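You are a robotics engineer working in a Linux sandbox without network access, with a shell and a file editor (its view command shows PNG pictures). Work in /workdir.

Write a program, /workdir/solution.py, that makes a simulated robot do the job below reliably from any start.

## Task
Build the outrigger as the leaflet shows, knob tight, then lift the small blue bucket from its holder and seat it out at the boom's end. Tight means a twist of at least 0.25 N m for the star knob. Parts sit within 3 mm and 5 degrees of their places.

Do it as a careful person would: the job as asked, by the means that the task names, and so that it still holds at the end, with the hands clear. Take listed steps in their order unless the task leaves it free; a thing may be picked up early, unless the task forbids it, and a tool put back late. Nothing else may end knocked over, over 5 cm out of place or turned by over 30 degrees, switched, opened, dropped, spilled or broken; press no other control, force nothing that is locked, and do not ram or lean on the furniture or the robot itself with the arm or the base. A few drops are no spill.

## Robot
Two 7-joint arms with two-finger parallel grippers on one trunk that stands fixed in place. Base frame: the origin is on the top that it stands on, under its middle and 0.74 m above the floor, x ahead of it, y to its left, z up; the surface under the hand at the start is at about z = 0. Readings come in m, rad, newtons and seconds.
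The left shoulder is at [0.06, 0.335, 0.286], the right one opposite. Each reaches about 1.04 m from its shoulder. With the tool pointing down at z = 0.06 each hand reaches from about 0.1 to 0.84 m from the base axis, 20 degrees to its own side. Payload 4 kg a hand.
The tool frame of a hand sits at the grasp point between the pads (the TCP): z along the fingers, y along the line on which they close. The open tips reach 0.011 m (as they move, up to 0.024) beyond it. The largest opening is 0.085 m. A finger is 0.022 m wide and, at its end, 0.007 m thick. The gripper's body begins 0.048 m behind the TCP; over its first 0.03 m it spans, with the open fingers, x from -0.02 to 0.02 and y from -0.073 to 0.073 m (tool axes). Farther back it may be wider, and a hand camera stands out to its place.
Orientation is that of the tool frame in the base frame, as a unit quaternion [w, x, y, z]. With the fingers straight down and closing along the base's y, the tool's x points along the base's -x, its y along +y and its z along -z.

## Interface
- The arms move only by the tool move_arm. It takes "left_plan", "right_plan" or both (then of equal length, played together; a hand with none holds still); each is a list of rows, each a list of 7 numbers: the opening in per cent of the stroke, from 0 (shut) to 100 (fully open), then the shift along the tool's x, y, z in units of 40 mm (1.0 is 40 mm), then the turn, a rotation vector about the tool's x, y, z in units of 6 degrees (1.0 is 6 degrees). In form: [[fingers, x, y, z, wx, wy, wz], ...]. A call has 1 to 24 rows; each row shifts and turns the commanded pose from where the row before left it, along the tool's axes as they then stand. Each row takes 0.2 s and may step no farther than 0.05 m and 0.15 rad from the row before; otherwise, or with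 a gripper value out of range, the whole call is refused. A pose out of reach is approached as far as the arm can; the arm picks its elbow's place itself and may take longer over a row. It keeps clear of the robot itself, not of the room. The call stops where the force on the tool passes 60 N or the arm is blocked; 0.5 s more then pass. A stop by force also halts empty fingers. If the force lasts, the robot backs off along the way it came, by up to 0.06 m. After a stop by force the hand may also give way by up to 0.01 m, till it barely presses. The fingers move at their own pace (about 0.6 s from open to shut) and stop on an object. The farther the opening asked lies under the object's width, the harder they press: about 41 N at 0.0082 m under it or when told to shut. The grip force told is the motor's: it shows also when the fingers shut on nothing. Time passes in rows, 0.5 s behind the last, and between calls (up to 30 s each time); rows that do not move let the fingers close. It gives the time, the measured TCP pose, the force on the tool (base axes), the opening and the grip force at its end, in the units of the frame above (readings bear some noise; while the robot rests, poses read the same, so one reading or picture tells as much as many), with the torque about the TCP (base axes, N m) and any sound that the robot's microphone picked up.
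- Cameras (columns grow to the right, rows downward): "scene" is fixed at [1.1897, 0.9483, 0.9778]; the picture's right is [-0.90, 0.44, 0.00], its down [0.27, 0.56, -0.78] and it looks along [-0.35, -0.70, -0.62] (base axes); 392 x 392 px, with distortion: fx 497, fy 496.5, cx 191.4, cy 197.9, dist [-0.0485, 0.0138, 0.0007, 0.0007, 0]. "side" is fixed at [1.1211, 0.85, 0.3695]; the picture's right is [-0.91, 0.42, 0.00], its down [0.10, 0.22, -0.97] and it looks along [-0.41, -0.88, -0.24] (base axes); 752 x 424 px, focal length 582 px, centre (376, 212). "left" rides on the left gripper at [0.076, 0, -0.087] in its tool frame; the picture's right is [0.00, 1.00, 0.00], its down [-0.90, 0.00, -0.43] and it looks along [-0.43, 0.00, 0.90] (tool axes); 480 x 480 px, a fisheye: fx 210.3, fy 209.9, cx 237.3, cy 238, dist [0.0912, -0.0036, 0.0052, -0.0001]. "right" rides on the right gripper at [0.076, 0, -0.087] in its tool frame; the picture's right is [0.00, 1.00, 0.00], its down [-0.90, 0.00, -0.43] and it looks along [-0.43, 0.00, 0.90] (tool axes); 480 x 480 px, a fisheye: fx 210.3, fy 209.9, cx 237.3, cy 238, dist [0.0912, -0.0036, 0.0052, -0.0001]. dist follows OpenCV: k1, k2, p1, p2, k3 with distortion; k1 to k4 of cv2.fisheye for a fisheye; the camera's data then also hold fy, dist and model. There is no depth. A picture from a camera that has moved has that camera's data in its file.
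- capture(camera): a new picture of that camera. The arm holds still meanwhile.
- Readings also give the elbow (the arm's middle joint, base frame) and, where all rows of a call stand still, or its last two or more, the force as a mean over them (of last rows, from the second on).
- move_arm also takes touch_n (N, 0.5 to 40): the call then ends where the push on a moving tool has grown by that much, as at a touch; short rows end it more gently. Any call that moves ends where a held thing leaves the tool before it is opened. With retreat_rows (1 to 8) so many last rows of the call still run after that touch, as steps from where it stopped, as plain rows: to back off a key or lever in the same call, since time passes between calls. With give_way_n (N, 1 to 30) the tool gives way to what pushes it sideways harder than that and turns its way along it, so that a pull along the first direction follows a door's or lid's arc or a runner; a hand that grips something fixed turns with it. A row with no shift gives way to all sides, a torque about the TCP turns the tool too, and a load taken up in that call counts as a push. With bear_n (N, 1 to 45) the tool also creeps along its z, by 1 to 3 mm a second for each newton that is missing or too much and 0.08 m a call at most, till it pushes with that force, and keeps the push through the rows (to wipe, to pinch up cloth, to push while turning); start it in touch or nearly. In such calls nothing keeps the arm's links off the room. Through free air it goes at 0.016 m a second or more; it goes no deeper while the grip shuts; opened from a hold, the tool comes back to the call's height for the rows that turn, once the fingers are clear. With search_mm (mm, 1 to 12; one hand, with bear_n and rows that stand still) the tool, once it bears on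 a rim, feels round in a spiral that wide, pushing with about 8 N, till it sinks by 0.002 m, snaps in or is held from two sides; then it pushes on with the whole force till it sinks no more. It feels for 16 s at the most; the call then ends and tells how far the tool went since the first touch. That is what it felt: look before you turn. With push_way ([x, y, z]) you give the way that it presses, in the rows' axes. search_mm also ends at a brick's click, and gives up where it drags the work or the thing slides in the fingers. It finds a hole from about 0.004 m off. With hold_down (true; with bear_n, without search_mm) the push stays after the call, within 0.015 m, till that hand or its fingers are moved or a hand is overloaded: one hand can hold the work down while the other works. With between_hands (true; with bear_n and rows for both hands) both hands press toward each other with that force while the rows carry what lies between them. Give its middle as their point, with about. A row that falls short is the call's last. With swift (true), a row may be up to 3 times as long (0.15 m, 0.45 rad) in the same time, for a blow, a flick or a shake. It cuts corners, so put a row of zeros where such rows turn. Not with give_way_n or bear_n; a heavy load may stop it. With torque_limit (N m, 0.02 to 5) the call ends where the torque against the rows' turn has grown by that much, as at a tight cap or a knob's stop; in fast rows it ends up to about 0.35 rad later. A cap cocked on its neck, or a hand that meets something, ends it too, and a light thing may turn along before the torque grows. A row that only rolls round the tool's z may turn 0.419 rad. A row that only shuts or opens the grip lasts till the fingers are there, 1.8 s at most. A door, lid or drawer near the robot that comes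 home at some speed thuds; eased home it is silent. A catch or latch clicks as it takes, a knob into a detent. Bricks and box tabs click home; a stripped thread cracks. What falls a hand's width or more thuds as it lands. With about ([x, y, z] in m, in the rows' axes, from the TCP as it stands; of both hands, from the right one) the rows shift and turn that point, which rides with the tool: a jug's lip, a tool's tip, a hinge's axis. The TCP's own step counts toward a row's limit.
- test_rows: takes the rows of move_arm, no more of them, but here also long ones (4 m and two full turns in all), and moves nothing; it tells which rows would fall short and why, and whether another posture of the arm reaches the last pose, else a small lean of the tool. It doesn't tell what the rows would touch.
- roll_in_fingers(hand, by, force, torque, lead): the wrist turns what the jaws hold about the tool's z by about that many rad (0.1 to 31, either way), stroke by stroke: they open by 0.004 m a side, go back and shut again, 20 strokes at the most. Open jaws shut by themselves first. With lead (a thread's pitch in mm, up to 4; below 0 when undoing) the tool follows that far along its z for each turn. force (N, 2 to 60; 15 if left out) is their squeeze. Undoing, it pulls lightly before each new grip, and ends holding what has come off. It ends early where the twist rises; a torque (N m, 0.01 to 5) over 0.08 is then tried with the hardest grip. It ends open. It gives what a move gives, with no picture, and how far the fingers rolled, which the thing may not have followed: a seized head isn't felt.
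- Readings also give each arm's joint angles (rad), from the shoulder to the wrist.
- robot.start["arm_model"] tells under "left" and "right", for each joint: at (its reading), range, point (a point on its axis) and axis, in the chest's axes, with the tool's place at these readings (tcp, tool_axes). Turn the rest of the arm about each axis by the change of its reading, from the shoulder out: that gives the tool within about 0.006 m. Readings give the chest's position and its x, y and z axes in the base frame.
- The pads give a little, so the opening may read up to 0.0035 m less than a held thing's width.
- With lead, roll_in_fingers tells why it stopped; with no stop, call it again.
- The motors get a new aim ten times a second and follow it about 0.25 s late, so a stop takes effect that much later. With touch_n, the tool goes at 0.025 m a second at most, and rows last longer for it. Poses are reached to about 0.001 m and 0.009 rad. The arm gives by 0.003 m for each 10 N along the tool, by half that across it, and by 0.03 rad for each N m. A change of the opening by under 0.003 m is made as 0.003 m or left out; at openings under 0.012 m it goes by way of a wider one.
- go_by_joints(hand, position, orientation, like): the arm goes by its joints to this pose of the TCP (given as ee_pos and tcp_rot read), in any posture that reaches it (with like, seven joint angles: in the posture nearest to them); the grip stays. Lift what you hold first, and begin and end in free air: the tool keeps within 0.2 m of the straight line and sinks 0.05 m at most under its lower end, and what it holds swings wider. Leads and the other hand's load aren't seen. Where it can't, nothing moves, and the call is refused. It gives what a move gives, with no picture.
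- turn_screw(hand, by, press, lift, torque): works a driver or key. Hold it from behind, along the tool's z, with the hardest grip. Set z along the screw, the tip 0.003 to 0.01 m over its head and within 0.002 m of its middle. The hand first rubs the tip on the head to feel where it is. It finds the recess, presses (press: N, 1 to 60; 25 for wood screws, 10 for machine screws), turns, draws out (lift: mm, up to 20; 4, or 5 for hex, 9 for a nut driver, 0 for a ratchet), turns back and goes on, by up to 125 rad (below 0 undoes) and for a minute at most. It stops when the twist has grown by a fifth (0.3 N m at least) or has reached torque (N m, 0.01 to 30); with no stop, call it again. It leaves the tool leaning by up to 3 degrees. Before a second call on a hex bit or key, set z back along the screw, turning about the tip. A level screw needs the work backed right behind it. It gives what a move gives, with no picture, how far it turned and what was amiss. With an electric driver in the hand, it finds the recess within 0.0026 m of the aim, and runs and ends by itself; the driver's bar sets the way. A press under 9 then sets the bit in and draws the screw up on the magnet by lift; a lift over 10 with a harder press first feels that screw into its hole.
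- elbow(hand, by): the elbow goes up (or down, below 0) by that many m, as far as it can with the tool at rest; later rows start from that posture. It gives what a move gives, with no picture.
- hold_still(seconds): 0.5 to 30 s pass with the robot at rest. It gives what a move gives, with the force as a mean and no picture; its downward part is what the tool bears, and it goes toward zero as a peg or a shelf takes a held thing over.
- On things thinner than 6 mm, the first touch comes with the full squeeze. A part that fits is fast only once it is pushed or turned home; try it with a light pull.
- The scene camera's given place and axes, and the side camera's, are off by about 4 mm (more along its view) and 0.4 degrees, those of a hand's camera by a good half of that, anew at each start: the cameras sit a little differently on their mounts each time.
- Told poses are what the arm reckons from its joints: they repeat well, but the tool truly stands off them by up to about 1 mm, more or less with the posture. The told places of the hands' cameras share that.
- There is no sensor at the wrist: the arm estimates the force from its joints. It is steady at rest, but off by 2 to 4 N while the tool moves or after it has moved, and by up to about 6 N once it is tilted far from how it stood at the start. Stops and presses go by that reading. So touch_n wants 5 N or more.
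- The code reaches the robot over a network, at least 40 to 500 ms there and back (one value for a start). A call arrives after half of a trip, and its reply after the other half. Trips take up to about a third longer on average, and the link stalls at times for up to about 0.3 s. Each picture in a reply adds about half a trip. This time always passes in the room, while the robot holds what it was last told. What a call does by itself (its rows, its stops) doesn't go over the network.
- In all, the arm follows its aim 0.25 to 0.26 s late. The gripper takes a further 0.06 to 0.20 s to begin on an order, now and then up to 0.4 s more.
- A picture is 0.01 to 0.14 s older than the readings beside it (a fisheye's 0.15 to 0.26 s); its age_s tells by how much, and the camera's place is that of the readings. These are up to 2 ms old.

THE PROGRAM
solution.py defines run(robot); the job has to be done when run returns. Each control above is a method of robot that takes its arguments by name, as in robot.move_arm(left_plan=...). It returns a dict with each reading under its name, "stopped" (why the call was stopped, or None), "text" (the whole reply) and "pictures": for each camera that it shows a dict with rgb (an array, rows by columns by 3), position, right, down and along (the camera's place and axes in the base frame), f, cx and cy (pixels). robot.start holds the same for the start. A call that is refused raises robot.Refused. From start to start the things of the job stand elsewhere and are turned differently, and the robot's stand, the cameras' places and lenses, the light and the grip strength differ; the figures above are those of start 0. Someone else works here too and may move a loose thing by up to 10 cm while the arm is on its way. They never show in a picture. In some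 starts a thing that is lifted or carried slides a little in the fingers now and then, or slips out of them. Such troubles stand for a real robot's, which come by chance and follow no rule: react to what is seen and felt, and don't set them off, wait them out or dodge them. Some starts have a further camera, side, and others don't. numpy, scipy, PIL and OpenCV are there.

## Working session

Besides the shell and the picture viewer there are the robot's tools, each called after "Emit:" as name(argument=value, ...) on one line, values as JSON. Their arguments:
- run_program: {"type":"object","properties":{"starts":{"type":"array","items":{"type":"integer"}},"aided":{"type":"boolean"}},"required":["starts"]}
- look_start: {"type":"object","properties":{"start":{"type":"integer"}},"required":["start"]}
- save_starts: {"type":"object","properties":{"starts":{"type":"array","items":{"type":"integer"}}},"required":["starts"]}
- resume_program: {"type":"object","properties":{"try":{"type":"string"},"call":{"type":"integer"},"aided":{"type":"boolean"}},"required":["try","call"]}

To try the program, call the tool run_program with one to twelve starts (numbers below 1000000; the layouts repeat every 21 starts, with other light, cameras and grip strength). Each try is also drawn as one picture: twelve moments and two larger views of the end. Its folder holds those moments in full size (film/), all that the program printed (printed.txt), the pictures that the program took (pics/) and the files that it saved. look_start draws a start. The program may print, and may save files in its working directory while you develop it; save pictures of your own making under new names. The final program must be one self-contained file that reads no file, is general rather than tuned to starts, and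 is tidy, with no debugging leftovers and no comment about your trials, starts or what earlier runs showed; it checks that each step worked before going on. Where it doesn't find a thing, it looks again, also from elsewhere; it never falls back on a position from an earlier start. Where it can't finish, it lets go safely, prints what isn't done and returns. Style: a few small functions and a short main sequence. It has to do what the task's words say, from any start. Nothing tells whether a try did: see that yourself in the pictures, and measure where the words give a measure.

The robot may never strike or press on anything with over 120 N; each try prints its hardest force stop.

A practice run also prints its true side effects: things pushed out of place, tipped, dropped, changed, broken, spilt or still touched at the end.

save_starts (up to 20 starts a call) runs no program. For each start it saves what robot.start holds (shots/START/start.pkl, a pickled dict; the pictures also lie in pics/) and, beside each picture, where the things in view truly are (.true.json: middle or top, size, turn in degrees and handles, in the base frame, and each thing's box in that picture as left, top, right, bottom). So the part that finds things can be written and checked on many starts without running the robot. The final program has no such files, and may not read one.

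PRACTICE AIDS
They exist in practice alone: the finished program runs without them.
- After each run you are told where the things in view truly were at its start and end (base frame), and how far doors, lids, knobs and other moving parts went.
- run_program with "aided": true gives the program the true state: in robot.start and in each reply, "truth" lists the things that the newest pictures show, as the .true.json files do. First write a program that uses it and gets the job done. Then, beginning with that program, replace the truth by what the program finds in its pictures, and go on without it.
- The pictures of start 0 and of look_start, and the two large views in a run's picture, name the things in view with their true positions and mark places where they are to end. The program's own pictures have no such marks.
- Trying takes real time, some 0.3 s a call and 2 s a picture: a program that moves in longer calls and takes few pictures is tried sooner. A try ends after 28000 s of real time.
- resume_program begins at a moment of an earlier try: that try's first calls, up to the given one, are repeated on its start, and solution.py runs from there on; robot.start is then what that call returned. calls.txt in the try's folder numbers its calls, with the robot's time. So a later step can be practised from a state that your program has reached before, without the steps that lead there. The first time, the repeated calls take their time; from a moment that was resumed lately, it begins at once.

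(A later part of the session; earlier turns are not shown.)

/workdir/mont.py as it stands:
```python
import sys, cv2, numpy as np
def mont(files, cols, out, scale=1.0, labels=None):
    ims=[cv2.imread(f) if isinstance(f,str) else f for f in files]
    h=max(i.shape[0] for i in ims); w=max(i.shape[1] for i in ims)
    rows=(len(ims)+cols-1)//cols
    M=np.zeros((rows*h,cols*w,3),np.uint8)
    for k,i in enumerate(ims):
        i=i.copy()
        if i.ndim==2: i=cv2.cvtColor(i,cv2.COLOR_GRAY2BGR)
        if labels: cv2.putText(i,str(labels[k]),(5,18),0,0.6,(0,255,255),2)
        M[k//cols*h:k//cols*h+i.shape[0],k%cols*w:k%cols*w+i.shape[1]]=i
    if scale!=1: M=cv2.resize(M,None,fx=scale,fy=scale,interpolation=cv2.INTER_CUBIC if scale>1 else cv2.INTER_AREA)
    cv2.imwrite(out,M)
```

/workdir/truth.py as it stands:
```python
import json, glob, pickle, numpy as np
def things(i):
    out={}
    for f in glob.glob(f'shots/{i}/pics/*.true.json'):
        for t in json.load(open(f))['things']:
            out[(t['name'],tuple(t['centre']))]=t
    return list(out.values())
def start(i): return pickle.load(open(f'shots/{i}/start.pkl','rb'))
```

```bash
cd /workdir; for s in 1 3 4 5 7; do echo "--- $s"; grep -E "^hold|^refit" runs/025_start$s/log.txt | cut -c1-150 | head -36; done
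```

```text
--- 1
refit[1] sleeve share 1.00 moved [ 0.3  0.2 -0.3 -0.  -0.  -1.5] at [  19.8   11.1   13.3   -0.     0.  -136.8]
hold[2] sleeve moved [-0.2  0.3 -0.8  0.2  0.2 -0. ] w 15.3
hold[3] sleeve moved [-0.   0.1 -0.2  0.2 -0.2 -0. ] w 15.3
refit[4] sleeve share 1.00 moved [ 0.7  0.4 -0.2 -0.   0.   1.9] at [  79.6 -110.9    1.4   -0.     0.  -103. ]
refit[5] riser share 0.82 moved [ 0.7 -0.9  0.3  0.  -0.  -0. ] at [ -68.7 -100.1    0.6   -0.     0.    -6.7]
hold[6] riser moved [ 0.  -0.2  0.1 -0.5  0.1 -0. ] w 36.0
hold[7] riser moved [-0.1 -0.3 -0.1 -0.6  0.1  0. ] w 36.0
refit[8] plate share 1.00 moved [ 0.   0.2  0.  -0.  -0.   0. ] at [ 0.   0.2  0.  -0.  -0.   0. ]
refit[9] riser share 0.92 moved [ 0.5 -0.1  0.1 -0.   0.  -0. ] at [  -0.5    0.2   12.1    0.     0.  -180. ]
refit[10] boom share 0.86 moved [ 1.2 -0.6  0.2 -0.  -0.  -0.1] at [   1.1 -210.5    2.3   -0.     0.    -2.5]
hold[11] boom moved [-0.1 -0.  -1.7 -0.1 -0.4  0. ] w 34.0
hold[12] boom moved [-0.2 -0.  -0.5 -0.1 -0.   0. ] w 34.0
refit[13] plate share 0.89 moved [ 0.6 -0.   0.5 -0.   0.  -0.1] at [ 0.6 -0.   0.5 -0.   0.  -0.1]
refit[14] boom share 0.90 moved [-0.5  0.4  0.7 -0.  -0.  -0.2] at [70.   0.2 45.2 -0.  -0.  -0.2]
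refit[15] knob share 0.90 moved [0.9 0.3 0.2 0.  0.  1.3] at [-259.8 -176.8    1.9   -0.    -0.  -130.6]
hold[16] knob moved [-0.7  0.1 -0.6  0.   0.5 -0. ] w 39.2
hold[17] knob moved [-0.2  0.1 -0.6  0.   0.1 -0. ] w 39.2
refit[18] plate share 1.00 moved [-0.4 -0.8  0.2  0.   0.  -0.1] at [-0.4 -0.8  0.2  0.   0.  -0.1]
refit[19] knob share 0.88 moved [-0.3 -0.4  0.2  0.   0.  48. ] at [-45.5  -0.3  63.7   0.    0.  -82.1]
refit[20] cross share 0.82 moved [ 0.4  0.1 -0.7 -0.  -0.  -0.1] at [ 337.3  -14.2    0.5   -0.     0.  -125.1]
hold[21] cross moved [-0.3 -0.3  0.1  0.1  0.3  0.3] w 23.9
refit[22] cross share 0.83 moved [ 0.2 -0.2 -0.5 -0.  -0.   0. ] at [ 336.4  -15.5    0.7   -0.     0.  -123.6]
hold[23] cross moved [ 0.   0.3 -1.4  0.  -0.3 -0.5] w 23.9
hold[24] cross moved [ 0.1 -0.1 -0.1  0.1 -0.3  0. ] w 23.9
refit[25] boom share 0.58 moved [-0.3 -0.4  0.3  0.   0.   0.1] at [69.7 -0.2 45.4  0.   0.  -0.1]
refit[26] cross share 0.89 moved [ 0.5 -0.1 -0.7  0.  -0.  -0. ] at [204.8   0.1  56.7   0.   -0.   89.9]
refit[27] sleeve share 1.00 moved [ 0.2  0.6 -0.2 -0.   0.  -1. ] at [  79.2 -110.8    1.3   -0.    -0.  -136. ]
hold[28] sleeve moved [-0.5  0.1  0.3  0.   0.1 -0. ] w 16.0
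hold[29] sleeve moved [ 0.   0.  -0.2 -0.  -0.2  0. ] w 16.0
refit[30] cross share 0.98 moved [ 0.3  0.4 -0.1  0.   0.   0. ] at [204.5   0.4  56.5   0.    0.   89.9]
refit[31] sleeve share 0.97 moved [ 0.4  0.2 -0.2  0.   0.   0.1] at [204.9  74.2  70.4   0.    0.  -80. ]
refit[32] sleeve share 0.85 moved [ 0.1  0.3 -0.2  0.   0.  -0.5] at [  63.    75.4    1.5   -0.    -0.  -135.2]
hold[33] sleeve moved [-1.3  0.  -1.6  0.   0.1 -0. ] w 16.0
refit[34] sleeve share 1.00 moved [ 1.   0.2 -0.2 -0.   0.  -0.2] at [  62.8   74.9    1.5   -0.     0.  -134.2]
hold[35] sleeve moved [-0.4 -0.1 -0.3 -0.2  0.2 -0. ] w 15.5
hold[36] sleeve moved [-0.2 -0.1 -0.5 -0.1 -0.2 -0. ] w 15.5
--- 3
refit[1] riser share 0.99 moved [-0.2 -0.4 -0.7 -0.  -0.  -0.2] at [ 33.7 -92.6   0.2  -0.   -0.   -1.4]
hold[2] riser moved [-0.2  0.1  0.2  0.2  0.3  0.1] w 36.0
hold[3] riser moved [-0.  -0.4 -0.1 -0.8 -0.   0. ] w 36.0
refit[4] plate share 0.00 moved [0. 0. 0. 0. 0. 0.] at [0. 0. 0. 0. 0. 0.]
refit[5] riser share 0.88 moved [-0.4 -0.4 -0.2 -0.   0.   0.2] at [-0.4 -0.4 11.8 -0.   0.   0.2]
refit[6] boom share 0.99 moved [-0.3  1.2 -0.4  0.  -0.   0.1] at [ -51.4 -200.7    1.1    0.     0.   179.8]
hold[7] boom moved [ 0.5  0.4 -0.9  0.6  0.2 -0.4] w 34.3
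hold[8] boom moved [-0.1  0.1 -1.   0.1  1.   0.1] w 34.3
refit[9] plate share 1.00 moved [ 0.3 -0.6 -0.1  0.  -0.  -0.1] at [ 0.3 -0.6 -0.1  0.  -0.  -0.1]
refit[10] boom share 0.93 moved [-0.6 -0.4  0.5  0.   0.  -0.3] at [69.8 -1.1 44.4  0.   0.  -0.5]
refit[11] knob share 0.93 moved [ 1.  -0.3  0.1  0.   0.  -0.4] at [-294.  -182.5    1.5    0.    -0.   -76.5]
hold[12] knob moved [ 0.7 -0.  -0.1 -0.   0.1  0. ] w 39.9
hold[13] knob moved [ 2.4 -0.1  4.8 -0.   0.4 -0. ] w 39.9
refit[14] plate share 0.91 moved [-0.1 -0.8 -0.2  0.  -0.   0.1] at [-0.1 -0.8 -0.2  0.  -0.   0.1]
refit[15] knob share 0.72 moved [-0.7  0.1  0.2  0.   0.  26.3] at [-45.1  -0.2  63.3   0.    0.  -53.6]
refit[16] sleeve share 1.00 moved [ 0.6 -0.1 -0.1  0.   0.   0.1] at [300.4   0.8   1.1   0.   -0.  -88.9]
hold[17] sleeve moved [-0.2  0.  -0.2 -0.1  0.2  0. ] w 16.1
hold[18] sleeve moved [-0.  -0.   0.  -0.1  0.1  0. ] w 16.1
refit[19] sleeve share 1.00 moved [ 0.7  0.4 -0.1 -0.   0.   0.4] at [345.2  13.    1.4   0.   -0.  -59.6]
refit[20] cross share 0.91 moved [ 0.1 -0.2 -0.2  0.   0.   0.1] at [467.1  74.3   0.6   0.   -0.  -71.3]
hold[21] cross moved [ 0.1  0.  -0.  -0.1 -0.1 -0.1] w 24.1
hold[22] cross moved [ 0.  -0.  -0.  -0.  -0.1  0. ] w 24.1
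refit[23] boom share 0.66 moved [-0.6 -0.8  0.5  0.   0.   0.1] at [69.1 -1.9 44.9  0.   0.  -0.4]
refit[24] cross share 0.90 moved [ 0.  -0.4 -0.5 -0.  -0.   0. ] at [204.5  -2.7  56.4   0.    0.   89.6]
refit[25] sleeve share 1.00 moved [-0.1 -0.1 -0.1 -0.  -0.  -0.9] at [345.   13.1   1.4   0.   -0.  -60.6]
hold[26] sleeve moved [-0.3  0.  -0.7 -0.1  0.   0. ] w 15.0
hold[27] sleeve moved [-0.  -0.   0.  -0.   0.1  0. ] w 15.0
refit[28] cross share 0.77 moved [-0.2  0.1 -0.1 -0.   0.  -0. ] at [204.4  -2.9  56.3   0.    0.   89.6]
refit[29] sleeve share 1.00 moved [-0.3 -0.  -0.   0.  -0.   0.2] at [ 205.1   71.6   70.3   -0.     0.  -130.2]
refit[30] sleeve share 1.00 moved [ 0.7  0.1 -0.1 -0.   0.  -0.6] at [ -50.9 -148.8    1.3   -0.    -0.   -90. ]
hold[31] sleeve moved [-0.2  0.1 -0.4  0.   0.2  0. ] w 16.1
hold[32] sleeve moved [ 0.  -0.1  0.1 -0.   0.1 -0. ] w 16.1
refit[33] cross share 0.72 moved [ 1.   0.2 -0.3 -0.  -0.   0. ] at [204.4  -1.7  56.1   0.   -0.   89.7]
refit[34] sleeve share 0.99 moved [-0.1  0.2 -0.   0.   0.  -0.8] at [130.3  -1.1  70.1   0.    0.  -61.2]
refit[35] sleeve share 0.99 moved [ 0.9  0.5 -0.1  0.   0.   1.3] at [ 392.8 -159.1   11.2    0.    -0.   -89. ]
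hold[36] sleeve moved [ 0.3 -0.2 -0.2 -0.3  0.1  0. ] w 15.0
--- 4
refit[1] riser share 0.75 moved [-0.1  0.2 -0.9 -0.  -0.  -0. ] at [ 198.    35.4    1.7   -0.    -0.  -116.7]
hold[2] riser moved [ 0.2 -0.1 -1.  -0.5  0.1  0. ] w 36.0
hold[3] riser moved [-0.   0.1 -0.1  0.3 -0.1  0. ] w 36.0
refit[4] plate share 0.00 moved [-0.  0. -0.  0. -0.  0.] at [-0.  0. -0.  0. -0.  0.]
refit[5] riser share 0.92 moved [ 1.1 -0.   0.6 -0.   0.  -0.5] at [ -1.1   0.   12.6  -0.1  -0.  179.5]
refit[6] boom share 0.99 moved [ 0.6  0.8 -0.1 -0.  -0.   0. ] at [   7.6 -188.9    2.3   -0.    -0.1 -172.2]
hold[7] boom moved [-0.1 -0.2 -0.3  0.1 -0.  -0.1] w 34.0
hold[8] boom moved [ 0.1  0.1 -0.1  0.1  0.   0. ] w 34.0
refit[9] plate share 0.91 moved [-0.1 -0.2  0.7  0.   0.  -0.1] at [-0.1 -0.2  0.7  0.   0.  -0.1]
refit[10] boom share 0.93 moved [ 0.2 -0.5  0.7 -0.  -0.   0.1] at [70.1 -0.8 45.4 -0.   0.   0.1]
refit[11] knob share 0.74 moved [ 1.2 -0.6  0.3  0.   0.   0.7] at [-116.5 -104.     1.9   -0.    -0.  -126. ]
hold[12] knob moved [ 0.3  0.   0.7  0.   0.2 -0. ] w 39.6
hold[13] knob moved [ 0.2 -0.   0.4 -0.   0.3 -0. ] w 39.6
refit[14] plate share 0.80 moved [-0.4 -0.6  0.6  0.   0.   0.2] at [-0.4 -0.6  0.6  0.   0.   0.2]
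refit[15] knob share 0.66 moved [-1.1 -0.1  0.3  0.   0.  -7.5] at [ -45.2    0.3   64.1    0.     0.  -117.3]
refit[16] cross share 0.07 moved [-2.9 -2.6  0.  -0.   0.   8. ] at [421.   73.4   2.3  -0.   -0.  -94.6]
refit[17] cross share 0.78 moved [ 0.2 -0.2 -0.7 -0.   0.  -0.1] at [ 417.6  -21.1    1.7   -0.    -0.  -107.8]
hold[18] cross moved [-0.5  0.2 -0.3  0.1  0.  -0.2] w 24.0
hold[19] cross moved [ 0.  -0.1 -0.   0.  -0.2  0. ] w 24.0
refit[20] boom share 0.47 moved [-1.1  0.2  0.3  0.   0.  -0.4] at [69.  -0.6 45.7  0.   0.  -0.4]
refit[21] cross share 0.91 moved [ 0.1  0.2  0.  -0.  -0.  -0.1] at [204.9  -0.5  57.4   0.   -0.   89.9]
refit[22] sleeve share 1.00 moved [ 0.2 -0.1 -0.1  0.   0.   0.7] at [ 195.3 -158.6    2.3    0.    -0.  -134.9]
hold[23] sleeve moved [-0.5 -0.2 -0.1 -0.2  0.1  0. ] w 16.0
hold[24] sleeve moved [-0.  -0.   0.  -0.1  0.   0. ] w 16.0
refit[25] cross share 0.98 moved [ 0.2  0.1 -0.  -0.  -0.  -0. ] at [204.8  -0.3  57.4   0.   -0.   89.9]
refit[26] sleeve share 0.93 moved [-0.2 -0.1 -0.1  0.   0.   0.1] at [204.8  74.1  71.3   0.    0.  -80. ]
refit[27] sleeve share 1.00 moved [ 0.2  0.2 -0.2  0.   0.   0.2] at [ 349.6 -244.     1.9    0.    -0.  -134.5]
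hold[28] sleeve moved [-0.6  0.1 -1.6 -0.   0.3  0. ] w 15.6
hold[29] sleeve moved [-0.1 -0.  -0.2 -0.  -0.   0. ] w 15.6
refit[30] cross share 0.74 moved [-0.2 -0.3 -0.1  0.   0.  -0. ] at [205.2  -0.8  57.3   0.    0.   89.9]
refit[31] sleeve share 1.00 moved [ 0.5 -0.1 -0.2 -0.   0.   0.2] at [ 130.5   -0.6   71.1    0.     0.  -179.9]
refit[32] sleeve share 1.00 moved [ 0.6 -0.3 -0.2 -0.   0.  -1. ] at [ 347.1  -71.4    2.     0.    -0.  -136.8]
hold[33] sleeve moved [-0.2  0.1  0.9  0.1  0.  -0. ] w 16.0
hold[34] sleeve moved [ 0.1  0.   0.1  0.   0.  -0. ] w 16.0
refit[35] cross share 0.95 moved [ 0.4  0.7  0.   0.  -0.   0.1] at [204.2  -0.1  57.4   0.   -0.   90. ]
refit[36] sleeve share 1.00 moved [-0.4  0.5 -0.1  0.   0.  -0.1] at [204.7 -73.8  71.4   0.    0.  -80.1]
--- 5
refit[1] riser share 0.03 moved [ 2.4  1.5  0.  -0.  -0.   2.6] at [230.8  32.7   0.7  -0.    0.   50.6]
refit[2] riser share 0.95 moved [ 0.1  0.2 -0.   0.   0.   0. ] at [327.8  30.4   0.2  -0.    0.   45.8]
hold[3] riser moved [ 0.   0.2 -0.6  0.7 -0.  -0.1] w 36.0
hold[4] riser moved [ 0.  -0.2 -0.5 -0.4  0.1 -0.1] w 36.0
refit[5] plate share 0.00 moved [-0.  0.  0.  0. -0.  0.] at [-0.  0.  0.  0. -0.  0.]
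refit[6] riser share 0.87 moved [ 0.2  0.7 -0.5 -0.   0.   0.1] at [  -0.2   -0.7   11.5    0.     0.  -179.9]
refit[7] boom share 0.92 moved [ 0.6 -0.5  0.8  0.  -0.  -0. ] at [  39.2 -184.8    1.9   -0.    -0.1    3.1]
hold[8] boom moved [0.1 0.2 0.3 0.2 0.2 0.1] w 34.0
hold[9] boom moved [-0.1 -0.  -0.3 -0.2  0.1 -0. ] w 34.0
refit[10] plate share 0.86 moved [-0.1  0.4  0.5  0.  -0.   0.2] at [-0.1  0.4  0.5  0.  -0.   0.2]
refit[11] boom share 0.79 moved [-1.  -0.4  0.6  0.  -0.  -0.1] at [68.9  0.3 45.1  0.  -0.1  0.2]
refit[12] knob share 0.88 moved [ 1.1 -0.2  0.2  0.   0.  -3. ] at [-166.4 -206.3    1.2   -0.    -0.   -12.5]
hold[13] knob moved [-0.4 -0.  -0.5 -0.   0.3  0. ] w 40.0
hold[14] knob moved [-0.2 -0.  -0.1  0.   0.4 -0. ] w 40.0
refit[15] plate share 0.88 moved [-0.9 -0.   0.6  0.   0.   0.2] at [-0.9 -0.   0.6  0.   0.   0.2]
refit[16] knob share 0.82 moved [-0.   0.9  0.1 -0.  -0.   0.3] at [-45.6   0.6  64.    0.    0.  -19.5]
refit[17] cross share 0.80 moved [-0.6  0.  -0.3  0.   0.  -0. ] at [477.8  13.8   0.4  -0.   -0.   -9.5]
hold[18] cross moved [ 0.3  0.2 -0.1 -0.   0.2 -0.3] w 24.0
hold[19] cross moved [ 0.1  0.  -0.1  0.1 -0.2  0.1] w 24.0
refit[20] boom share 0.48 moved [ 0.7 -0.9  0.2  0.   0.   0.1] at [69.6 -0.6 45.3  0.  -0.   0.3]
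refit[21] cross share 0.90 moved [-0.6  0.  -0.5 -0.  -0.  -0. ] at [203.9   0.   56.7  -0.   -0.1  90.1]
refit[22] sleeve share 0.85 moved [ 0.3 -0.5 -0.2  0.   0.   0.8] at [ 64.2 -66.5   1.    0.   -0.  -43.7]
hold[23] sleeve moved [-0.  -0.  -1.1 -0.  -0.4  0. ] w 15.2
hold[24] sleeve moved [ 0.   0.  -0.2 -0.1 -0.3 -0. ] w 15.2
refit[25] cross share 1.00 moved [ 0.   0.2 -0.1  0.  -0.  -0.1] at [203.7   0.   56.6  -0.   -0.1  90. ]
refit[26] sleeve share 0.92 moved [ 0.5  0.4 -0.2 -0.   0.   0.9] at [204.   73.7  70.5   0.1  -0.  -89.1]
refit[27] sleeve share 0.99 moved [-0.5  0.1 -0.2  0.   0.   1.5] at [ 146.3 -246.2    1.    -0.    -0.   -43.7]
hold[28] sleeve moved [-0.8  0.1 -0.7  0.   0.  -0. ] w 15.2
hold[29] sleeve moved [-0.5  0.  -0.9  0.  -0.3 -0. ] w 15.2
refit[30] cross share 0.92 moved [ 0.5 -0.   0.2  0.  -0.   0.1] at [203.9   0.6  56.9  -0.   -0.1  90.2]
refit[31] sleeve share 0.94 moved [ 0.7 -1.6 -0.2  0.   0.  -0.1] at [129.8  -1.5  70.6   0.   -0.  -19.9]
refit[32] sleeve share 0.97 moved [-0.4 -0.2 -0.2 -0.   0.   0.3] at [ 141.9 -110.     1.1   -0.    -0.   -43.9]
hold[33] sleeve moved [-0.3  0.1 -0.9  0.1 -0.3 -0. ] w 15.9
hold[34] sleeve moved [-0.1  0.  -0.4  0.  -0.3 -0. ] w 15.9
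refit[35] cross share 0.82 moved [ 0.7  0.2  0.2 -0.  -0.   1.7] at [203.7   0.7  56.9  -0.   -0.1  91.9]
refit[36] sleeve share 0.95 moved [-0.1  0.3 -0.2 -0.   0.  -0.8] at [206.1 -73.1  70.6   0.   -0.1 -18.9]
--- 7
refit[1] riser share 0.94 moved [-0.  -0.3 -0.8 -0.  -0.  -0.1] at [ -60.3 -105.5   -0.3   -0.1   -0.1  -10. ]
hold[2] riser moved [ 0.2 -0.2 -0.6 -0.6  0.1 -0. ] w 36.0
hold[3] riser moved [-0.  -0.1 -0.1 -0.3 -0.   0. ] w 36.0
refit[4] plate share 0.00 moved [ 0. -0.  0.  0. -0. -0.] at [ 0. -0.  0.  0. -0. -0.]
refit[5] riser share 0.88 moved [-0.3  0.5 -0.7 -0.  -0.   0.1] at [-0.3  0.5 11.3 -0.  -0.   0.1]
refit[6] sleeve share 0.88 moved [ 0.2  1.5 -0.2  0.   0.   0.5] at [231.   13.5   0.7   0.   -0.1 -91.4]
hold[7] sleeve moved [-0.6  0.1 -1.3 -0.  -0.4  0. ] w 16.1
hold[8] sleeve moved [-0.2  0.  -0.5 -0.  -0.2  0. ] w 16.1
refit[9] sleeve share 0.97 moved [ 1.7  0.2 -0.2  0.   0.   0.4] at [273.5  80.2   1.    0.   -0.1 -89.5]
refit[10] boom share 0.97 moved [-0.3 -0.9 -0.5 -0.   0.  -0.1] at [  84.1 -177.5    0.2   -0.1   -0.1    0.3]
hold[11] boom moved [-0.1 -1.4 -3.1 -1.5  5.8 -1.3] w 34.1
hold[12] boom moved [-2.  -0.8 -5.6 -2.1 10.2 -0.7] w 34.1
refit[13] plate share 0.00 moved [ 0. -0.  0.  0. -0. -0.] at [ 0. -0.  0.  0. -0. -0.]
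hold[14] boom moved [-2.5 -1.1 -1.5 -0.9  1.5 -0. ] w 34.1
refit[15] plate share 0.00 moved [ 0. -0.  0.  0. -0. -0.] at [ 0. -0.  0.  0. -0. -0.]
hold[16] boom moved [ 1.2  1.1  1.2  0.9 -1.2  0.7] w 34.1
refit[17] plate share 0.00 moved [ 0. -0.  0.  0. -0. -0.] at [ 0. -0.  0.  0. -0. -0.]
refit[18] boom share 0.97 moved [ 0.6 -1.1 -0.8  0.   0.  -0.1] at [  83.8 -177.4   -0.    -0.1   -0.1   -0.1]
hold[19] boom moved [-0.2 -0.7 -0.5 -0.8  2.1 -0.6] w 34.1
hold[20] boom moved [ 0.  -0.1 -0.4 -0.1  0.4 -0.1] w 34.1
refit[21] plate share 0.97 moved [ 0.5  0.6 -0.  -0.   0.  -0.1] at [ 0.5  0.6 -0.  -0.   0.  -0.1]
refit[22] boom share 0.86 moved [ 0.6 -0.4  0.3 -0.   0.  -0.1] at [71.   0.  44.3 -0.   0.  -0.2]
refit[23] knob share 0.86 moved [ 1.8 -1.2  0.2  0.  -0.   2.3] at [-233.7 -156.1    1.2   -0.    -0.1  -55.9]
hold[24] knob moved [1.1 0.  0.3 0.  0.3 0. ] w 39.1
hold[25] knob moved [ 0.5  0.   0.7  0.   0.2 -0. ] w 39.1
refit[26] plate share 0.63 moved [ 0.6 -0.2 -0.1  0.  -0.   0.4] at [ 0.6 -0.2 -0.1  0.  -0.   0.4]
refit[27] knob share 0.79 moved [-0.9  0.   0.3  0.   0.  41.7] at [-44.5   0.4  63.5   0.   -0.  -37.9]
refit[28] sleeve share 0.92 moved [ 0.9  1.2 -0.2  0.   0.  -0.2] at [179.1  53.2   0.7   0.   -0.1 -90.7]
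hold[29] sleeve moved [-1.2  0.3 -1.5  0.2 -0.  -0. ] w 16.1
hold[30] sleeve moved [-0.4  0.1 -0.7  0.1 -0.2  0. ] w 16.1
refit[31] sleeve share 0.95 moved [ 0.9 -0.2 -0.2 -0.   0.  -0.3] at [249.6 149.4   1.    0.   -0.1 -90.2]
refit[32] cross share 0.79 moved [-0.3  0.3 -0.5  0.  -0.  -0.1] at [405.2  20.2   0.5  -0.   -0.1 -30.1]
hold[33] cross moved [-0.   0.  -0.2 -0.3 -0.2 -0.2] w 24.0
hold[34] cross moved [ 0.1 -0.  -0.1  0.   0.  -0. ] w 24.0
refit[35] boom share 0.55 moved [ 0.1 -1.   0.3  0.   0.   0.4] at [71.1 -1.  44.5  0.   0.   0.1]
refit[36] cross share 0.92 moved [-0.2 -0.3 -0.1 -0.  -0.   0.1] at [206.5  -0.8  56.3   0.    0.   90.3]
```

```bash
cd /workdir; python3 - <<'E'
from truth import *
np.set_printoptions(precision=2,suppress=True,linewidth=200)
for i in range(0,40):
    s=start(i)
    if i<21 or s['left_joint angles'][1]<0.05 or s['right_joint angles'][1]<0.05: print(i,np.array(s['left_joint angles']),np.array(s['left_ee_pos']),'|',np.array(s['right_joint angles']),np.array(s['right_ee_pos']))
m=start(3)['arm_model']
for k in ('left','right'):
    print(k,{a:np.round(v,2).tolist() for a,v in m[k].items()})
E
grep -n -B12 -m1 TROUBLE runs/025_start3/log.txt | cut -c1-260; grep -c search_mm runs/02[1-5]*/log.txt
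```

```text
0 [ 0.01  0.23 -0.5   1.42  0.11  1.52  2.64] [0.42 0.18 0.37] | [-0.36  0.54 -1.02  1.41  0.46  1.44  2.48] [ 0.5  -0.22  0.3 ]
1 [-0.45  0.38 -1.15  1.56  0.35  1.43  2.41] [0.42 0.19 0.33] | [-0.21  0.36 -0.84  1.65  0.28  1.26  2.46] [ 0.43 -0.17  0.28]
2 [ 0.45  0.52  0.9   1.41 -0.41  1.41 -2.69] [0.54 0.37 0.29] | [ 0.25  0.38 -0.43  1.39  0.16  1.4   2.47] [ 0.45 -0.1   0.32]
3 [ 0.22  0.4  -0.45  1.5   0.17  1.28  2.46] [0.45 0.11 0.28] | [ 1.97 -0.48  1.25  1.75  0.46  1.55  2.38] [ 0.37 -0.28  0.35]
4 [ 0.5   0.56  0.99  1.42 -0.46  1.41 -2.65] [0.54 0.37 0.28] | [ 0.4   0.19 -0.32  1.51  0.06  1.45  2.42] [ 0.36 -0.09  0.35]
5 [ 0.69  0.52 -0.    0.94  0.    1.68  2.45] [ 0.46 -0.    0.38] | [ 0.09  0.34  0.7   1.65 -0.23  1.24 -2.48] [ 0.44 -0.5   0.27]
6 [ 0.13  0.38 -0.55  1.47  0.2   1.35  2.45] [0.45 0.12 0.3 ] | [-0.65  0.59 -1.38  1.47  0.58  1.55  2.44] [ 0.47 -0.27  0.33]
7 [ 0.39  0.23 -0.36  1.52  0.08  1.41  2.38] [0.37 0.08 0.34] | [-0.64  0.6  -1.29  1.61  0.59  1.38  2.43] [ 0.47 -0.27  0.27]
8 [ 0.69  0.65 -0.25  0.72  0.15  1.78  2.28] [ 0.46 -0.06  0.38] | [-0.94  0.42  0.49  1.36 -0.2   1.4  -1.71] [ 0.21 -0.78  0.3 ]
9 [-0.65  0.49 -1.19  1.54  0.46  1.43  2.57] [0.47 0.28 0.31] | [-0.05  0.32 -0.69  1.44  0.2   1.46  2.5 ] [ 0.43 -0.15  0.34]
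10 [ 0.8   0.63  0.07  0.74 -0.04  1.77  2.38] [ 0.46 -0.06  0.38] | [-0.56  0.44  0.26  1.4  -0.11  1.31 -2.32] [ 0.42 -0.65  0.28]
11 [-0.03  0.32 -0.67  1.44  0.2   1.45  2.5 ] [0.44 0.15 0.34] | [-0.3   0.54 -0.92  1.46  0.43  1.35  2.49] [ 0.5  -0.21  0.28]
12 [-0.31  0.4  -0.7   1.56  0.26  1.28  2.71] [0.48 0.25 0.28] | [-0.    0.39 -0.72  1.45  0.26  1.4   2.42] [ 0.44 -0.13  0.32]
13 [ 0.37  0.19 -0.35  1.5   0.07  1.47  2.42] [0.36 0.1  0.36] | [-0.51  0.38 -1.25  1.49  0.36  1.53  2.41] [ 0.42 -0.2   0.36]
14 [-0.71  0.44 -1.48  1.59  0.44  1.51  2.35] [0.4  0.23 0.34] | [-0.02  0.33 -0.68  1.4   0.2   1.49  2.49] [ 0.44 -0.15  0.35]
15 [ 0.31  0.4  -0.37  1.39  0.14  1.38  2.46] [0.45 0.09 0.31] | [ 1.97 -0.55  1.19  1.78  0.51  1.58  2.31] [ 0.36 -0.29  0.35]
16 [-0.15  0.2  -0.61  1.55  0.11  1.43  2.68] [0.41 0.2  0.35] | [ 0.02  0.27 -0.54  1.46  0.14  1.45  2.58] [ 0.43 -0.16  0.35]
17 [ 0.41  0.19 -0.31  1.45  0.06  1.5   2.42] [0.37 0.09 0.37] | [-0.71  0.58 -1.42  1.48  0.58  1.56  2.45] [ 0.46 -0.28  0.33]
18 [ 0.08  0.37 -0.56  1.54  0.2   1.29  2.47] [0.44 0.13 0.28] | [ 1.91 -0.55  1.11  1.72  0.48  1.67  2.33] [ 0.35 -0.3   0.37]
19 [-2.22 -0.8  -1.32  1.64 -0.78  1.7  -2.26] [0.44 0.32 0.3 ] | [ 0.11  0.36 -0.57  1.39  0.2   1.45  2.46] [ 0.44 -0.12  0.34]
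20 [-0.4   0.58 -1.1   1.46  0.51  1.42  2.44] [0.5  0.22 0.29] | [-0.32  0.56 -0.97  1.45  0.46  1.38  2.47] [ 0.5  -0.21  0.28]
23 [ 2.17 -0.62  1.21  1.68  0.58  1.68  2.18] [0.38 0.26 0.36] | [ 0.15  0.38 -0.55  1.42  0.2   1.39  2.44] [ 0.45 -0.11  0.31]
25 [ 2.31 -0.79  1.4   1.62  0.78  1.66  2.25] [0.46 0.29 0.31] | [ 0.24  0.38 -0.44  1.39  0.16  1.4   2.46] [ 0.45 -0.1   0.32]
28 [ 0.4   0.4  -0.27  1.27  0.1   1.49  2.48] [0.45 0.08 0.34] | [ 1.98 -0.51  1.19  1.69  0.47  1.65  2.34] [ 0.36 -0.28  0.37]
30 [ 0.31  0.01 -0.21  1.64  0.    1.49  2.62] [0.33 0.17 0.37] | [ 0.29  0.17 -0.42  1.46  0.07  1.52  2.43] [ 0.36 -0.1   0.38]
33 [ 2.33 -0.76  1.49  1.66  0.76  1.56  2.26] [0.46 0.29 0.29] | [ 0.02  0.3  -0.59  1.41  0.16  1.48  2.54] [ 0.43 -0.15  0.35]
38 [ 0.27  0.64 -0.46  1.1   0.27  1.46  2.46] [0.54 0.07 0.28] | [ 2.15 -0.55  1.28  1.68  0.53  1.63  2.26] [ 0.38 -0.26  0.36]
197-fit_part === sleeve DONE [ 278.8   -3.4   70.2   -0.     0.  -120.8] [28.3s]
198-plan_step bucket right cost 0.2 pick [-14.82   0.4    0.15  84.82   0.04  -8.47] place [39.54  0.56  0.2  30.48  0.01 -8.5 ] [0.3s]
199-  #175 t565 move_arm {'left_plan': 20} p[359.7 328.7 341.3] F[-0.9 -0.7 -0.5] w33.6  
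200-  #176 t570 move_arm {'right_plan': 20} p[ 485.7 -446.8  195.5] F[-0.5 -0.4  0.5] w42.7  
201-refit[45] bucket share 0.92 moved [ 0.5  1.3 -0.1 -0.   0.   0.1] at [-253.6   48.5   15.7    0.     0.     0.1]
202-  #178 t572 move_arm {'right_plan': 7} p[ 484.6 -446.6  170.7] F[-0.1 -0.9 -1. ] w42.7  
203-  #179 t574 move_arm {'right_plan': 7, 'touch_n': 10} p[ 484.5 -446.6  145.7] F[-0.6  1.2 -2. ] w42.7  
204-  #180 t576 move_arm {'right_plan': 4} p[ 484.7 -447.   146.3] F[-0.1  0.1 -0.1] w9.1  
205-  #181 t578 move_arm {'right_plan': 10} p[ 484.7 -446.9  206. ] F[-0.1  0.4 -1.7] w9.1  
206-hold[46] bucket moved [ 1.4  3.2 -3.1  1.2  0.7  0.1] w 9.1
207-  #183 t582 move_arm {'right_plan': 15} p[ 572.7 -218.9  289.1] F[ 0.2  0.2 -1.7] w9.1  
208-  #184 t585 move_arm {'right_plan': 14} p[560.5 -69.2 290.3] F[ 1.4  0.8 -2.5] w9.1  ['right hand out of reach, approached as far as the arm can: row 7 (row 7: joint 1 at its end (1 is at the shoulder); short by 0.016 m and 0.0 rad)']
209:fit_part TROUBLE the right arm fell short
runs/021_start0/log.txt:0
runs/022_start0/log.txt:0
runs/023_start0/log.txt:0
runs/024_start0/log.txt:1
runs/025_start1/log.txt:4
runs/025_start3/log.txt:3
runs/025_start4/log.txt:1
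runs/025_start5/log.txt:1
runs/025_start7/log.txt:9
runs/025_start8/log.txt:1Traceback (most recent call last):
  File "<stdin>", line 8, in <module>
    return _wrapfunc(a, 'round', decimals=decimals, out=out)
    return _wrapit(obj, method, *args, **kwds)
    result = getattr(arr, method)(*args, **kwds)
numpy._core._exceptions._UFuncOutputCastingError: Cannot cast ufunc 'multiply' output from dtype('float64') to dtype('bool') with casting rule 'same_kind'
```

```bash
cd /workdir; python3 - <<'E'
from truth import *
m=start(3)['arm_model']
print(m.keys())
for k in ('left','right'):
    print(k,m[k])
E
for s in 1 3 4 5 7; do echo "--- $s"; grep -B4 -A3 -m2 search_mm runs/025_start$s/log.txt | cut -c1-250; done
```

```text
dict_keys(['left', 'right'])
left {'at': [0.21747, 0.39654, -0.44454, 1.50447, 0.17453, 1.27968, 2.45969], 'range': [[-3.05433, 3.05433], [-2.19911, 2.19911], [-3.05433, 3.05433], [0.03491, 2.53073], [-3.05433, 3.05433], [-2.04204, 2.04204], [-3.05433, 3.05433]], 'point': [[0.06, 0.33, -0.1283], [0.0612, 0.3352, 0.0], [0.1419, 0.3239, 0.1941], [0.2175, 0.3013, 0.3892], [0.3688, 0.1704, 0.3305], [0.4475, 0.1063, 0.3001], [0.4474, 0.1062, 0.1327]], 'axis': [[0.0, 0.0, -1.0], [0.2157, 0.9765, 0.0], [0.3771, -0.0833, 0.9224], [0.5821, 0.796, -0.1661], [0.7438, -0.6038, -0.2868], [0.6304, 0.7763, 0.0003], [0.0003, 0.0002, -1.0]], 'slides': [False, False, False, False, False, False, False], 'tcp': [0.4475, 0.1062, -0.0094], 'tool_axes': [[-1.0, 0.0001, -0.0003], [0.0001, 1.0, 0.0002], [0.0003, 0.0002, -1.0]]}
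right {'at': [1.97414, -0.48346, 1.25245, 1.74969, 0.45693, 1.55579, 2.37522], 'range': [[-3.05433, 3.05433], [-2.19911, 2.19911], [-3.05433, 3.05433], [0.03491, 2.53073], [-3.05433, 3.05433], [-2.04204, 2.04204], [-3.05433, 3.05433]], 'point': [[0.06, -0.33, -0.1283], [0.0649, -0.3279, 0.0], [0.1092, -0.4153, 0.1863], [0.1436, -0.5011, 0.3754], [0.2898, -0.3524, 0.3752], [0.366, -0.2788, 0.3737], [0.3659, -0.2786, 0.2062]], 'axis': [[0.0, 0.0, 1.0], [-0.9198, -0.3925, 0.0], [-0.1824, 0.4276, -0.8854], [-0.6179, 0.6506, 0.4415], [-0.7202, -0.6937, 0.0143], [-0.6937, 0.7202, 0.0003], [-0.0003, -0.0007, 1.0]], 'slides': [False, False, False, False, False, False, False], 'tcp': [0.3659, -0.2785, 0.0642], 'tool_axes': [[-1.0, -0.0002, -0.0003], [-0.0002, 1.0, 0.0007], [0.0003, 0.0007, -1.0]]}
--- 1
hold[41] sleeve moved [-0.4  0.  -0.9  0.1 -0.3 -0. ] w 16.0
refit[42] cross share 0.68 moved [-0.  -0.  -0.1  0.  -0.   0. ] at [204.9   0.1  56.5   0.   -0.   89.9]
  #208 t686 move_arm {'left_plan': 7} p[421.5 115.1 174. ] F[-0.2  0.3 -1. ] w16.0  
  #209 t688 move_arm {'left_plan': 9, 'touch_n': 8} p[421.7 114.6 161.8] F[-0.4  1.2  0.6] w16.0 stopped in row 3 (left hand): TOUCH 
  #210 t698 move_arm {'left_plan': 4, 'bear_n': 10, 'search_mm': 4, 'push_way': [0.01, -0.0, 1.0]} p[422.6 118.  127.5] F[ 0.4 -0.1  0.4] w16.0 stopped in row 4 (left hand): it sank and bears again, or is held from two sides ['the left tool went sinc
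  #211 t700 move_arm {'left_plan': 6, 'touch_n': 8} p[422.8 118.  127.4] F[-0.9  1.1  0.1] w16.0 stopped in row 3 (left hand): TOUCH 
  #212 t702 move_arm {'left_plan': 9} p[422.9 117.3 182.4] F[ 0.   0.8 -0.7] w15.5  
hold[43] sleeve moved [-0.5 -0.2  0.2 -0.2  0.4 -0. ] w 15.5
refit[44] cross share 0.65 moved [-0.2 -0.2 -0.2  0.  -0.  -0.6] at [205.   -0.1  56.4   0.    0.   89.2]
  #214 t704 move_arm {'left_plan': 6} p[422.2 113.9 172.8] F[ 1.3  0.5 -0.5] w15.5  
  #215 t706 move_arm {'left_plan': 9, 'touch_n': 8} p[422.7 114.  161. ] F[ 1.2 -1.   0.2] w15.5 stopped in row 3 (left hand): TOUCH 
  #216 t718 move_arm {'left_plan': 4, 'bear_n': 10, 'search_mm': 4, 'push_way': [-0.01, 0.01, 1.0]} p[425.7 118.1 146. ] F[-0.3  1.5  2.7] w15.3 stopped in row 4 (left hand): it sank and bears again, or is held from two sides ['the left tool went sin
  #217 t720 move_arm {'left_plan': 7, 'touch_n': 8} p[426.4 118.3 145. ] F[ 0.2 -0.2  0.8] w15.3 stopped in row 2 (left hand): TOUCH 
  #218 t732 move_arm {'left_plan': 4, 'bear_n': 10, 'search_mm': 4, 'push_way': [0.01, -0.02, 1.0]} p[423.8 120.8 135.1] F[-0.1 -1.5 -2.8] w15.3 stopped in row 4 (left hand): it sank and bears again, or is held from two sides ['the left tool went sin
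  #219 t734 move_arm {'left_plan': 7, 'touch_n': 8} p[424.  120.6 125.7] F[ 0.9 -2.5  1.7] w15.3 stopped in row 5 (left hand): TOUCH 
--- 3
hold[3] riser moved [-0.  -0.4 -0.1 -0.8 -0.   0. ] w 36.0
refit[4] plate share 0.00 moved [0. 0. 0. 0. 0. 0.] at [0. 0. 0. 0. 0. 0.]
  #25 t60 move_arm {'right_plan': 7} p[ 604.5 -218.8  112.6] F[ 0.1 -0.4 -1.3] w36.0  
  #26 t63 move_arm {'right_plan': 12, 'touch_n': 8} p[ 604.4 -219.3   81.7] F[ 1.1 -0.5 -1.9] w36.0 stopped in row 5 (right hand): TOUCH 
  #27 t67 move_arm {'right_plan': 4, 'bear_n': 10, 'search_mm': 4, 'push_way': [-0.0, 0.01, 1.0]} p[ 604.6 -219.6   40.5] F[-0.1  0.5 -2.5] w36.0 stopped in row 4 (right hand): it sank and bears again, or is held from two sides ['the right tool went 
  #28 t68 move_arm {'right_plan': 7, 'touch_n': 8} p[ 604.8 -219.6   40.5] F[ 0.6 -0.8 -2.6] w36.0 stopped in row 3 (right hand): TOUCH 
  #29 t70 move_arm {'right_plan': 4} p[ 604.8 -219.6   40.4] F[ 0.9 -0.5 -0.8] w54.2  
  #30 t72 move_arm {'right_plan': 7} p[ 605.  -219.5   65.3] F[-0.4 -0.4 -1.5] w54.2  
--
hold[13] knob moved [ 2.4 -0.1  4.8 -0.   0.4 -0. ] w 39.9
refit[14] plate share 0.91 moved [-0.1 -0.8 -0.2  0.  -0.   0.1] at [-0.1 -0.8 -0.2  0.  -0.   0.1]
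  #61 t133 move_arm {'right_plan': 7} p[ 599.2 -264.9  106.3] F[-0.1  1.3  0.5] w39.9  
  #62 t134 move_arm {'right_plan': 8, 'touch_n': 8} p[ 599.8 -265.   104.8] F[-0.2  2.1  0.8] w39.9 stopped in row 3 (right hand): TOUCH 
  #63 t138 move_arm {'right_plan': 4, 'bear_n': 10, 'search_mm': 4, 'push_way': [-0.19, 0.0, 0.98]} p[ 601.4 -265.    92.1] F[ 1.6 -1.9  0.7] w39.9 stopped in row 4 (right hand): it sank and bears again, or is held from two sides ['the right tool wen
  #64 t139 move_arm {'right_plan': 7, 'touch_n': 8} p[ 601.4 -265.    92. ] F[ 0.9 -2.2  0.3] w39.9 stopped in row 2 (right hand): TOUCH 
  #65 t156 move_arm {'right_plan': 4, 'bear_n': 10, 'search_mm': 4, 'push_way': [-0.19, -0.0, 0.98]} p[ 601.5 -264.8   91.4] F[-10.3  -1.2  10.2] w39.9  ['the right tool went since the first touch: [0.0002, 0.0001, -0.0007]']
  #66 t157 move_arm {'right_plan': 7, 'touch_n': 8} p[ 605.4 -264.4   82.3] F[ 3.4  0.2 -6. ] w39.5 stopped in row 4 (right hand): TOUCH 
--- 4
hold[3] riser moved [-0.   0.1 -0.1  0.3 -0.1  0. ] w 36.0
refit[4] plate share 0.00 moved [-0.  0. -0.  0. -0.  0.] at [-0.  0. -0.  0. -0.  0.]
  #27 t79 move_arm {'left_plan': 7} p[511.1 -80.4 114. ] F[-0.4  0.3 -1.4] w36.0  
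  #28 t82 move_arm {'left_plan': 12, 'touch_n': 8} p[511.6 -81.   82.2] F[ 1.7  0.3 -2.2] w36.0 stopped in row 5 (left hand): TOUCH 
  #29 t92 move_arm {'left_plan': 4, 'bear_n': 10, 'search_mm': 4, 'push_way': [-0.0, 0.0, 1.0]} p[512.5 -82.   42.2] F[ 0.5  0.1 -1.1] w36.0 stopped in row 4 (left hand): it sank and bears again, or is held from two sides ['the left tool went since t
  #30 t93 move_arm {'left_plan': 7, 'touch_n': 8} p[512.7 -82.2  42.2] F[-0.1  0.9 -1.2] w36.0 stopped in row 3 (left hand): TOUCH 
  #31 t95 move_arm {'left_plan': 4} p[512.7 -82.2  42.1] F[-0.1  0.8  0.7] w54.4  
  #32 t97 move_arm {'left_plan': 7} p[512.7 -82.3  66.8] F[ 0.5  0.2 -0.2] w54.4  
--- 5
hold[29] sleeve moved [-0.5  0.  -0.9  0.  -0.3 -0. ] w 15.2
refit[30] cross share 0.92 moved [ 0.5 -0.   0.2  0.  -0.   0.1] at [203.9   0.6  56.9  -0.   -0.1  90.2]
  #126 t472 move_arm {'right_plan': 7} p[ 436.9 -136.5  172.3] F[ 0.4 -0.7 -0.5] w15.2  
  #127 t473 move_arm {'right_plan': 9, 'touch_n': 8} p[ 437.  -136.5  165.7] F[-0.4  0.4  1.3] w15.2 stopped in row 3 (right hand): TOUCH 
  #128 t483 move_arm {'right_plan': 4, 'bear_n': 10, 'search_mm': 4, 'push_way': [0.01, -0.0, 1.0]} p[ 437.1 -139.9  132.4] F[1.1 0.8 0.6] w15.2 stopped in row 4 (right hand): it sank and bears again, or is held from two sides ['the right tool went s
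  #129 t484 move_arm {'right_plan': 6, 'touch_n': 8} p[ 437.2 -139.8  132.3] F[0.5 0.5 0.3] w15.2 stopped in row 2 (right hand): TOUCH 
  #130 t486 move_arm {'right_plan': 4} p[ 437.1 -140.   132.1] F[ 0.2  0.  -0.2] w34.4  
  #131 t488 move_arm {'right_plan': 7} p[ 437.2 -139.9  157. ] F[-0.3 -0.2 -2.5] w34.4  
--- 7
hold[12] boom moved [-2.  -0.8 -5.6 -2.1 10.2 -0.7] w 34.1
refit[13] plate share 0.00 moved [ 0. -0.  0.  0. -0. -0.] at [ 0. -0.  0.  0. -0. -0.]
  #57 t151 move_arm {'right_plan': 10} p[ 604.9 -190.5  110.7] F[-2.3 -1.1 -5. ] w34.1  
  #58 t153 move_arm {'right_plan': 9, 'touch_n': 8} p[ 604.6 -189.8   89.5] F[ 0.6 -0.5 -1.8] w34.1 stopped in row 4 (right hand): TOUCH 
  #59 t158 move_arm {'right_plan': 4, 'bear_n': 10, 'search_mm': 4, 'push_way': [0.52, 0.02, 0.86]} p[ 604.9 -189.    82.4] F[-1.4 -1.6 -2.8] w34.1 stopped in row 4 (right hand): it sank and bears again, or is held from two sides ['the right tool wen
  #60 t160 move_arm {'right_plan': 7, 'touch_n': 8} p[ 604.9 -189.    82.5] F[-1.5 -2.1 -3.5] w34.1 stopped in row 2 (right hand): TOUCH 
  #61 t177 move_arm {'right_plan': 4, 'bear_n': 10, 'search_mm': 4, 'push_way': [0.55, 0.0, 0.84]} p[ 604.1 -189.5   81.7] F[-1.7 -2.5  3.1] w34.1  ['the right tool went since the first touch: [-0.0007, -0.0004, -0.0004]']
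  #62 t179 move_arm {'right_plan': 7, 'touch_n': 8} p[ 603.9 -189.6   81.7] F[-1.  -3.  -2.1] w34.1 stopped in row 2 (right hand): TOUCH 
  #63 t196 move_arm {'right_plan': 4, 'bear_n': 10, 'search_mm': 4, 'push_way': [0.56, 0.0, 0.83]} p[ 603.4 -189.2   80.8] F[5.5 7.8 1.9] w34.1  ['the right tool went since the first touch: [-0.0007, -0.0001, -0.0005]']
  #64 t198 move_arm {'right_plan': 7, 'touch_n': 8} p[ 603.5 -189.1   80.9] F[ 0.4 -1.6 -2. ] w34.1 stopped in row 2 (right hand): TOUCH 
```

```bash
cd /workdir; ls runs/025_start4/*bucket*; grep -A22 "plan_step bucket" runs/025_start4/log.txt | cut -c1-200; python3 - <<'E'
from mont import *
import glob
f=sorted(glob.glob('runs/025_start4/*bucket*.jpg'))
mont(f[:4],2,'v/a.png',0.6)
E
```

```text
runs/025_start4/fit42_bucket.jpg
runs/025_start4/fit43_hold_bucket.jpg
runs/025_start4/fit44_hold_bucket.jpg
runs/025_start4/fit46_bucket.jpg
plan_step bucket right cost 0.2 pick [ -7.89   0.56   0.15 -12.41  -0.     8.47] place [ 48.04   0.38   0.2  -73.12   0.01   8.49] [0.3s]
  #188 t674 move_arm {'left_plan': 16} p[360.6 329.4 340.6] F[ 0.2  0.2 -1.2] w33.7  
  #189 t678 move_arm {'right_plan': 15} p[ 626.1 -363.4  195.5] F[ 3.1 -0.9  0.6] w43.2  
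refit[42] bucket share 0.94 moved [-0.7  1.8  0.  -0.  -0.  -0. ] at [-250.1   52.    16.9   -0.    -0.     4.8]
  #191 t681 move_arm {'right_plan': 7} p[ 625.5 -365.3  170.9] F[ 2.8 -1.4  0.8] w42.8  
  #192 t683 move_arm {'right_plan': 7, 'touch_n': 10} p[ 625.5 -365.2  146.2] F[ 3.4 -3.6  1.8] w42.8  
  #193 t685 move_arm {'right_plan': 4} p[ 625.7 -365.   146.6] F[ 4.1 -3.3  2.5] w10.0  
  #194 t688 move_arm {'right_plan': 10} p[ 625.  -365.2  206. ] F[ 2.2 -3.7 -1.5] w10.0  
hold[43] bucket moved [ 0.4  3.8 -2.7  1.   0.   0.1] w 10.0
  #196 t692 move_arm {'right_plan': 15} p[ 525.9 -136.1  290.1] F[ 1.3 -2.7 -0.6] w10.0  
  #197 t696 move_arm {'right_plan': 14} p[336.1  -2.6 285.2] F[ 3.1 -2.3  0.6] w10.0  
hold[44] bucket moved [-0.2  0.  -0.3 -0.1  0.1 -0. ] w 10.0
refit[45] cross share 0.73 moved [-0.  -0.1  0.  -0.  -0.   0.1] at [205.   -0.5  57.4   0.   -0.   90. ]
  #199 t698 move_arm {'right_plan': 7} p[337.4  -2.2 264.7] F[ 2.  -2.7  2.2] w10.0  
  #200 t702 move_arm {'right_plan': 11, 'touch_n': 8} p[337.7  -2.7 201.9] F[ 2.8 -0.3  2. ] w10.0 stopped in row 8 (right hand): TOUCH 
  #201 t704 move_arm {'right_plan': 4} p[337.5  -2.8 201.9] F[ 2.5 -0.8  1.2] w43.2  
  #202 t706 move_arm {'right_plan': 7} p[337.2  -3.1 226.6] F[ 3.1 -1.7 -1. ] w43.2  
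  #203 t708 move_arm {'right_plan': 8} p[337.2  -2.8 256.6] F[ 1.8 -1.8 -2.2] w43.2  
refit[46] bucket share 0.89 moved [-1.  -0.7  0.9 -0.  -0.  -0. ] at [204.   -1.2  72.3  -0.   -0.    0.1]
fit_part === bucket DONE [204.   -1.2  72.3  -0.   -0.    0.1] [35.8s]
END calls 204 t 708 wall 541
```

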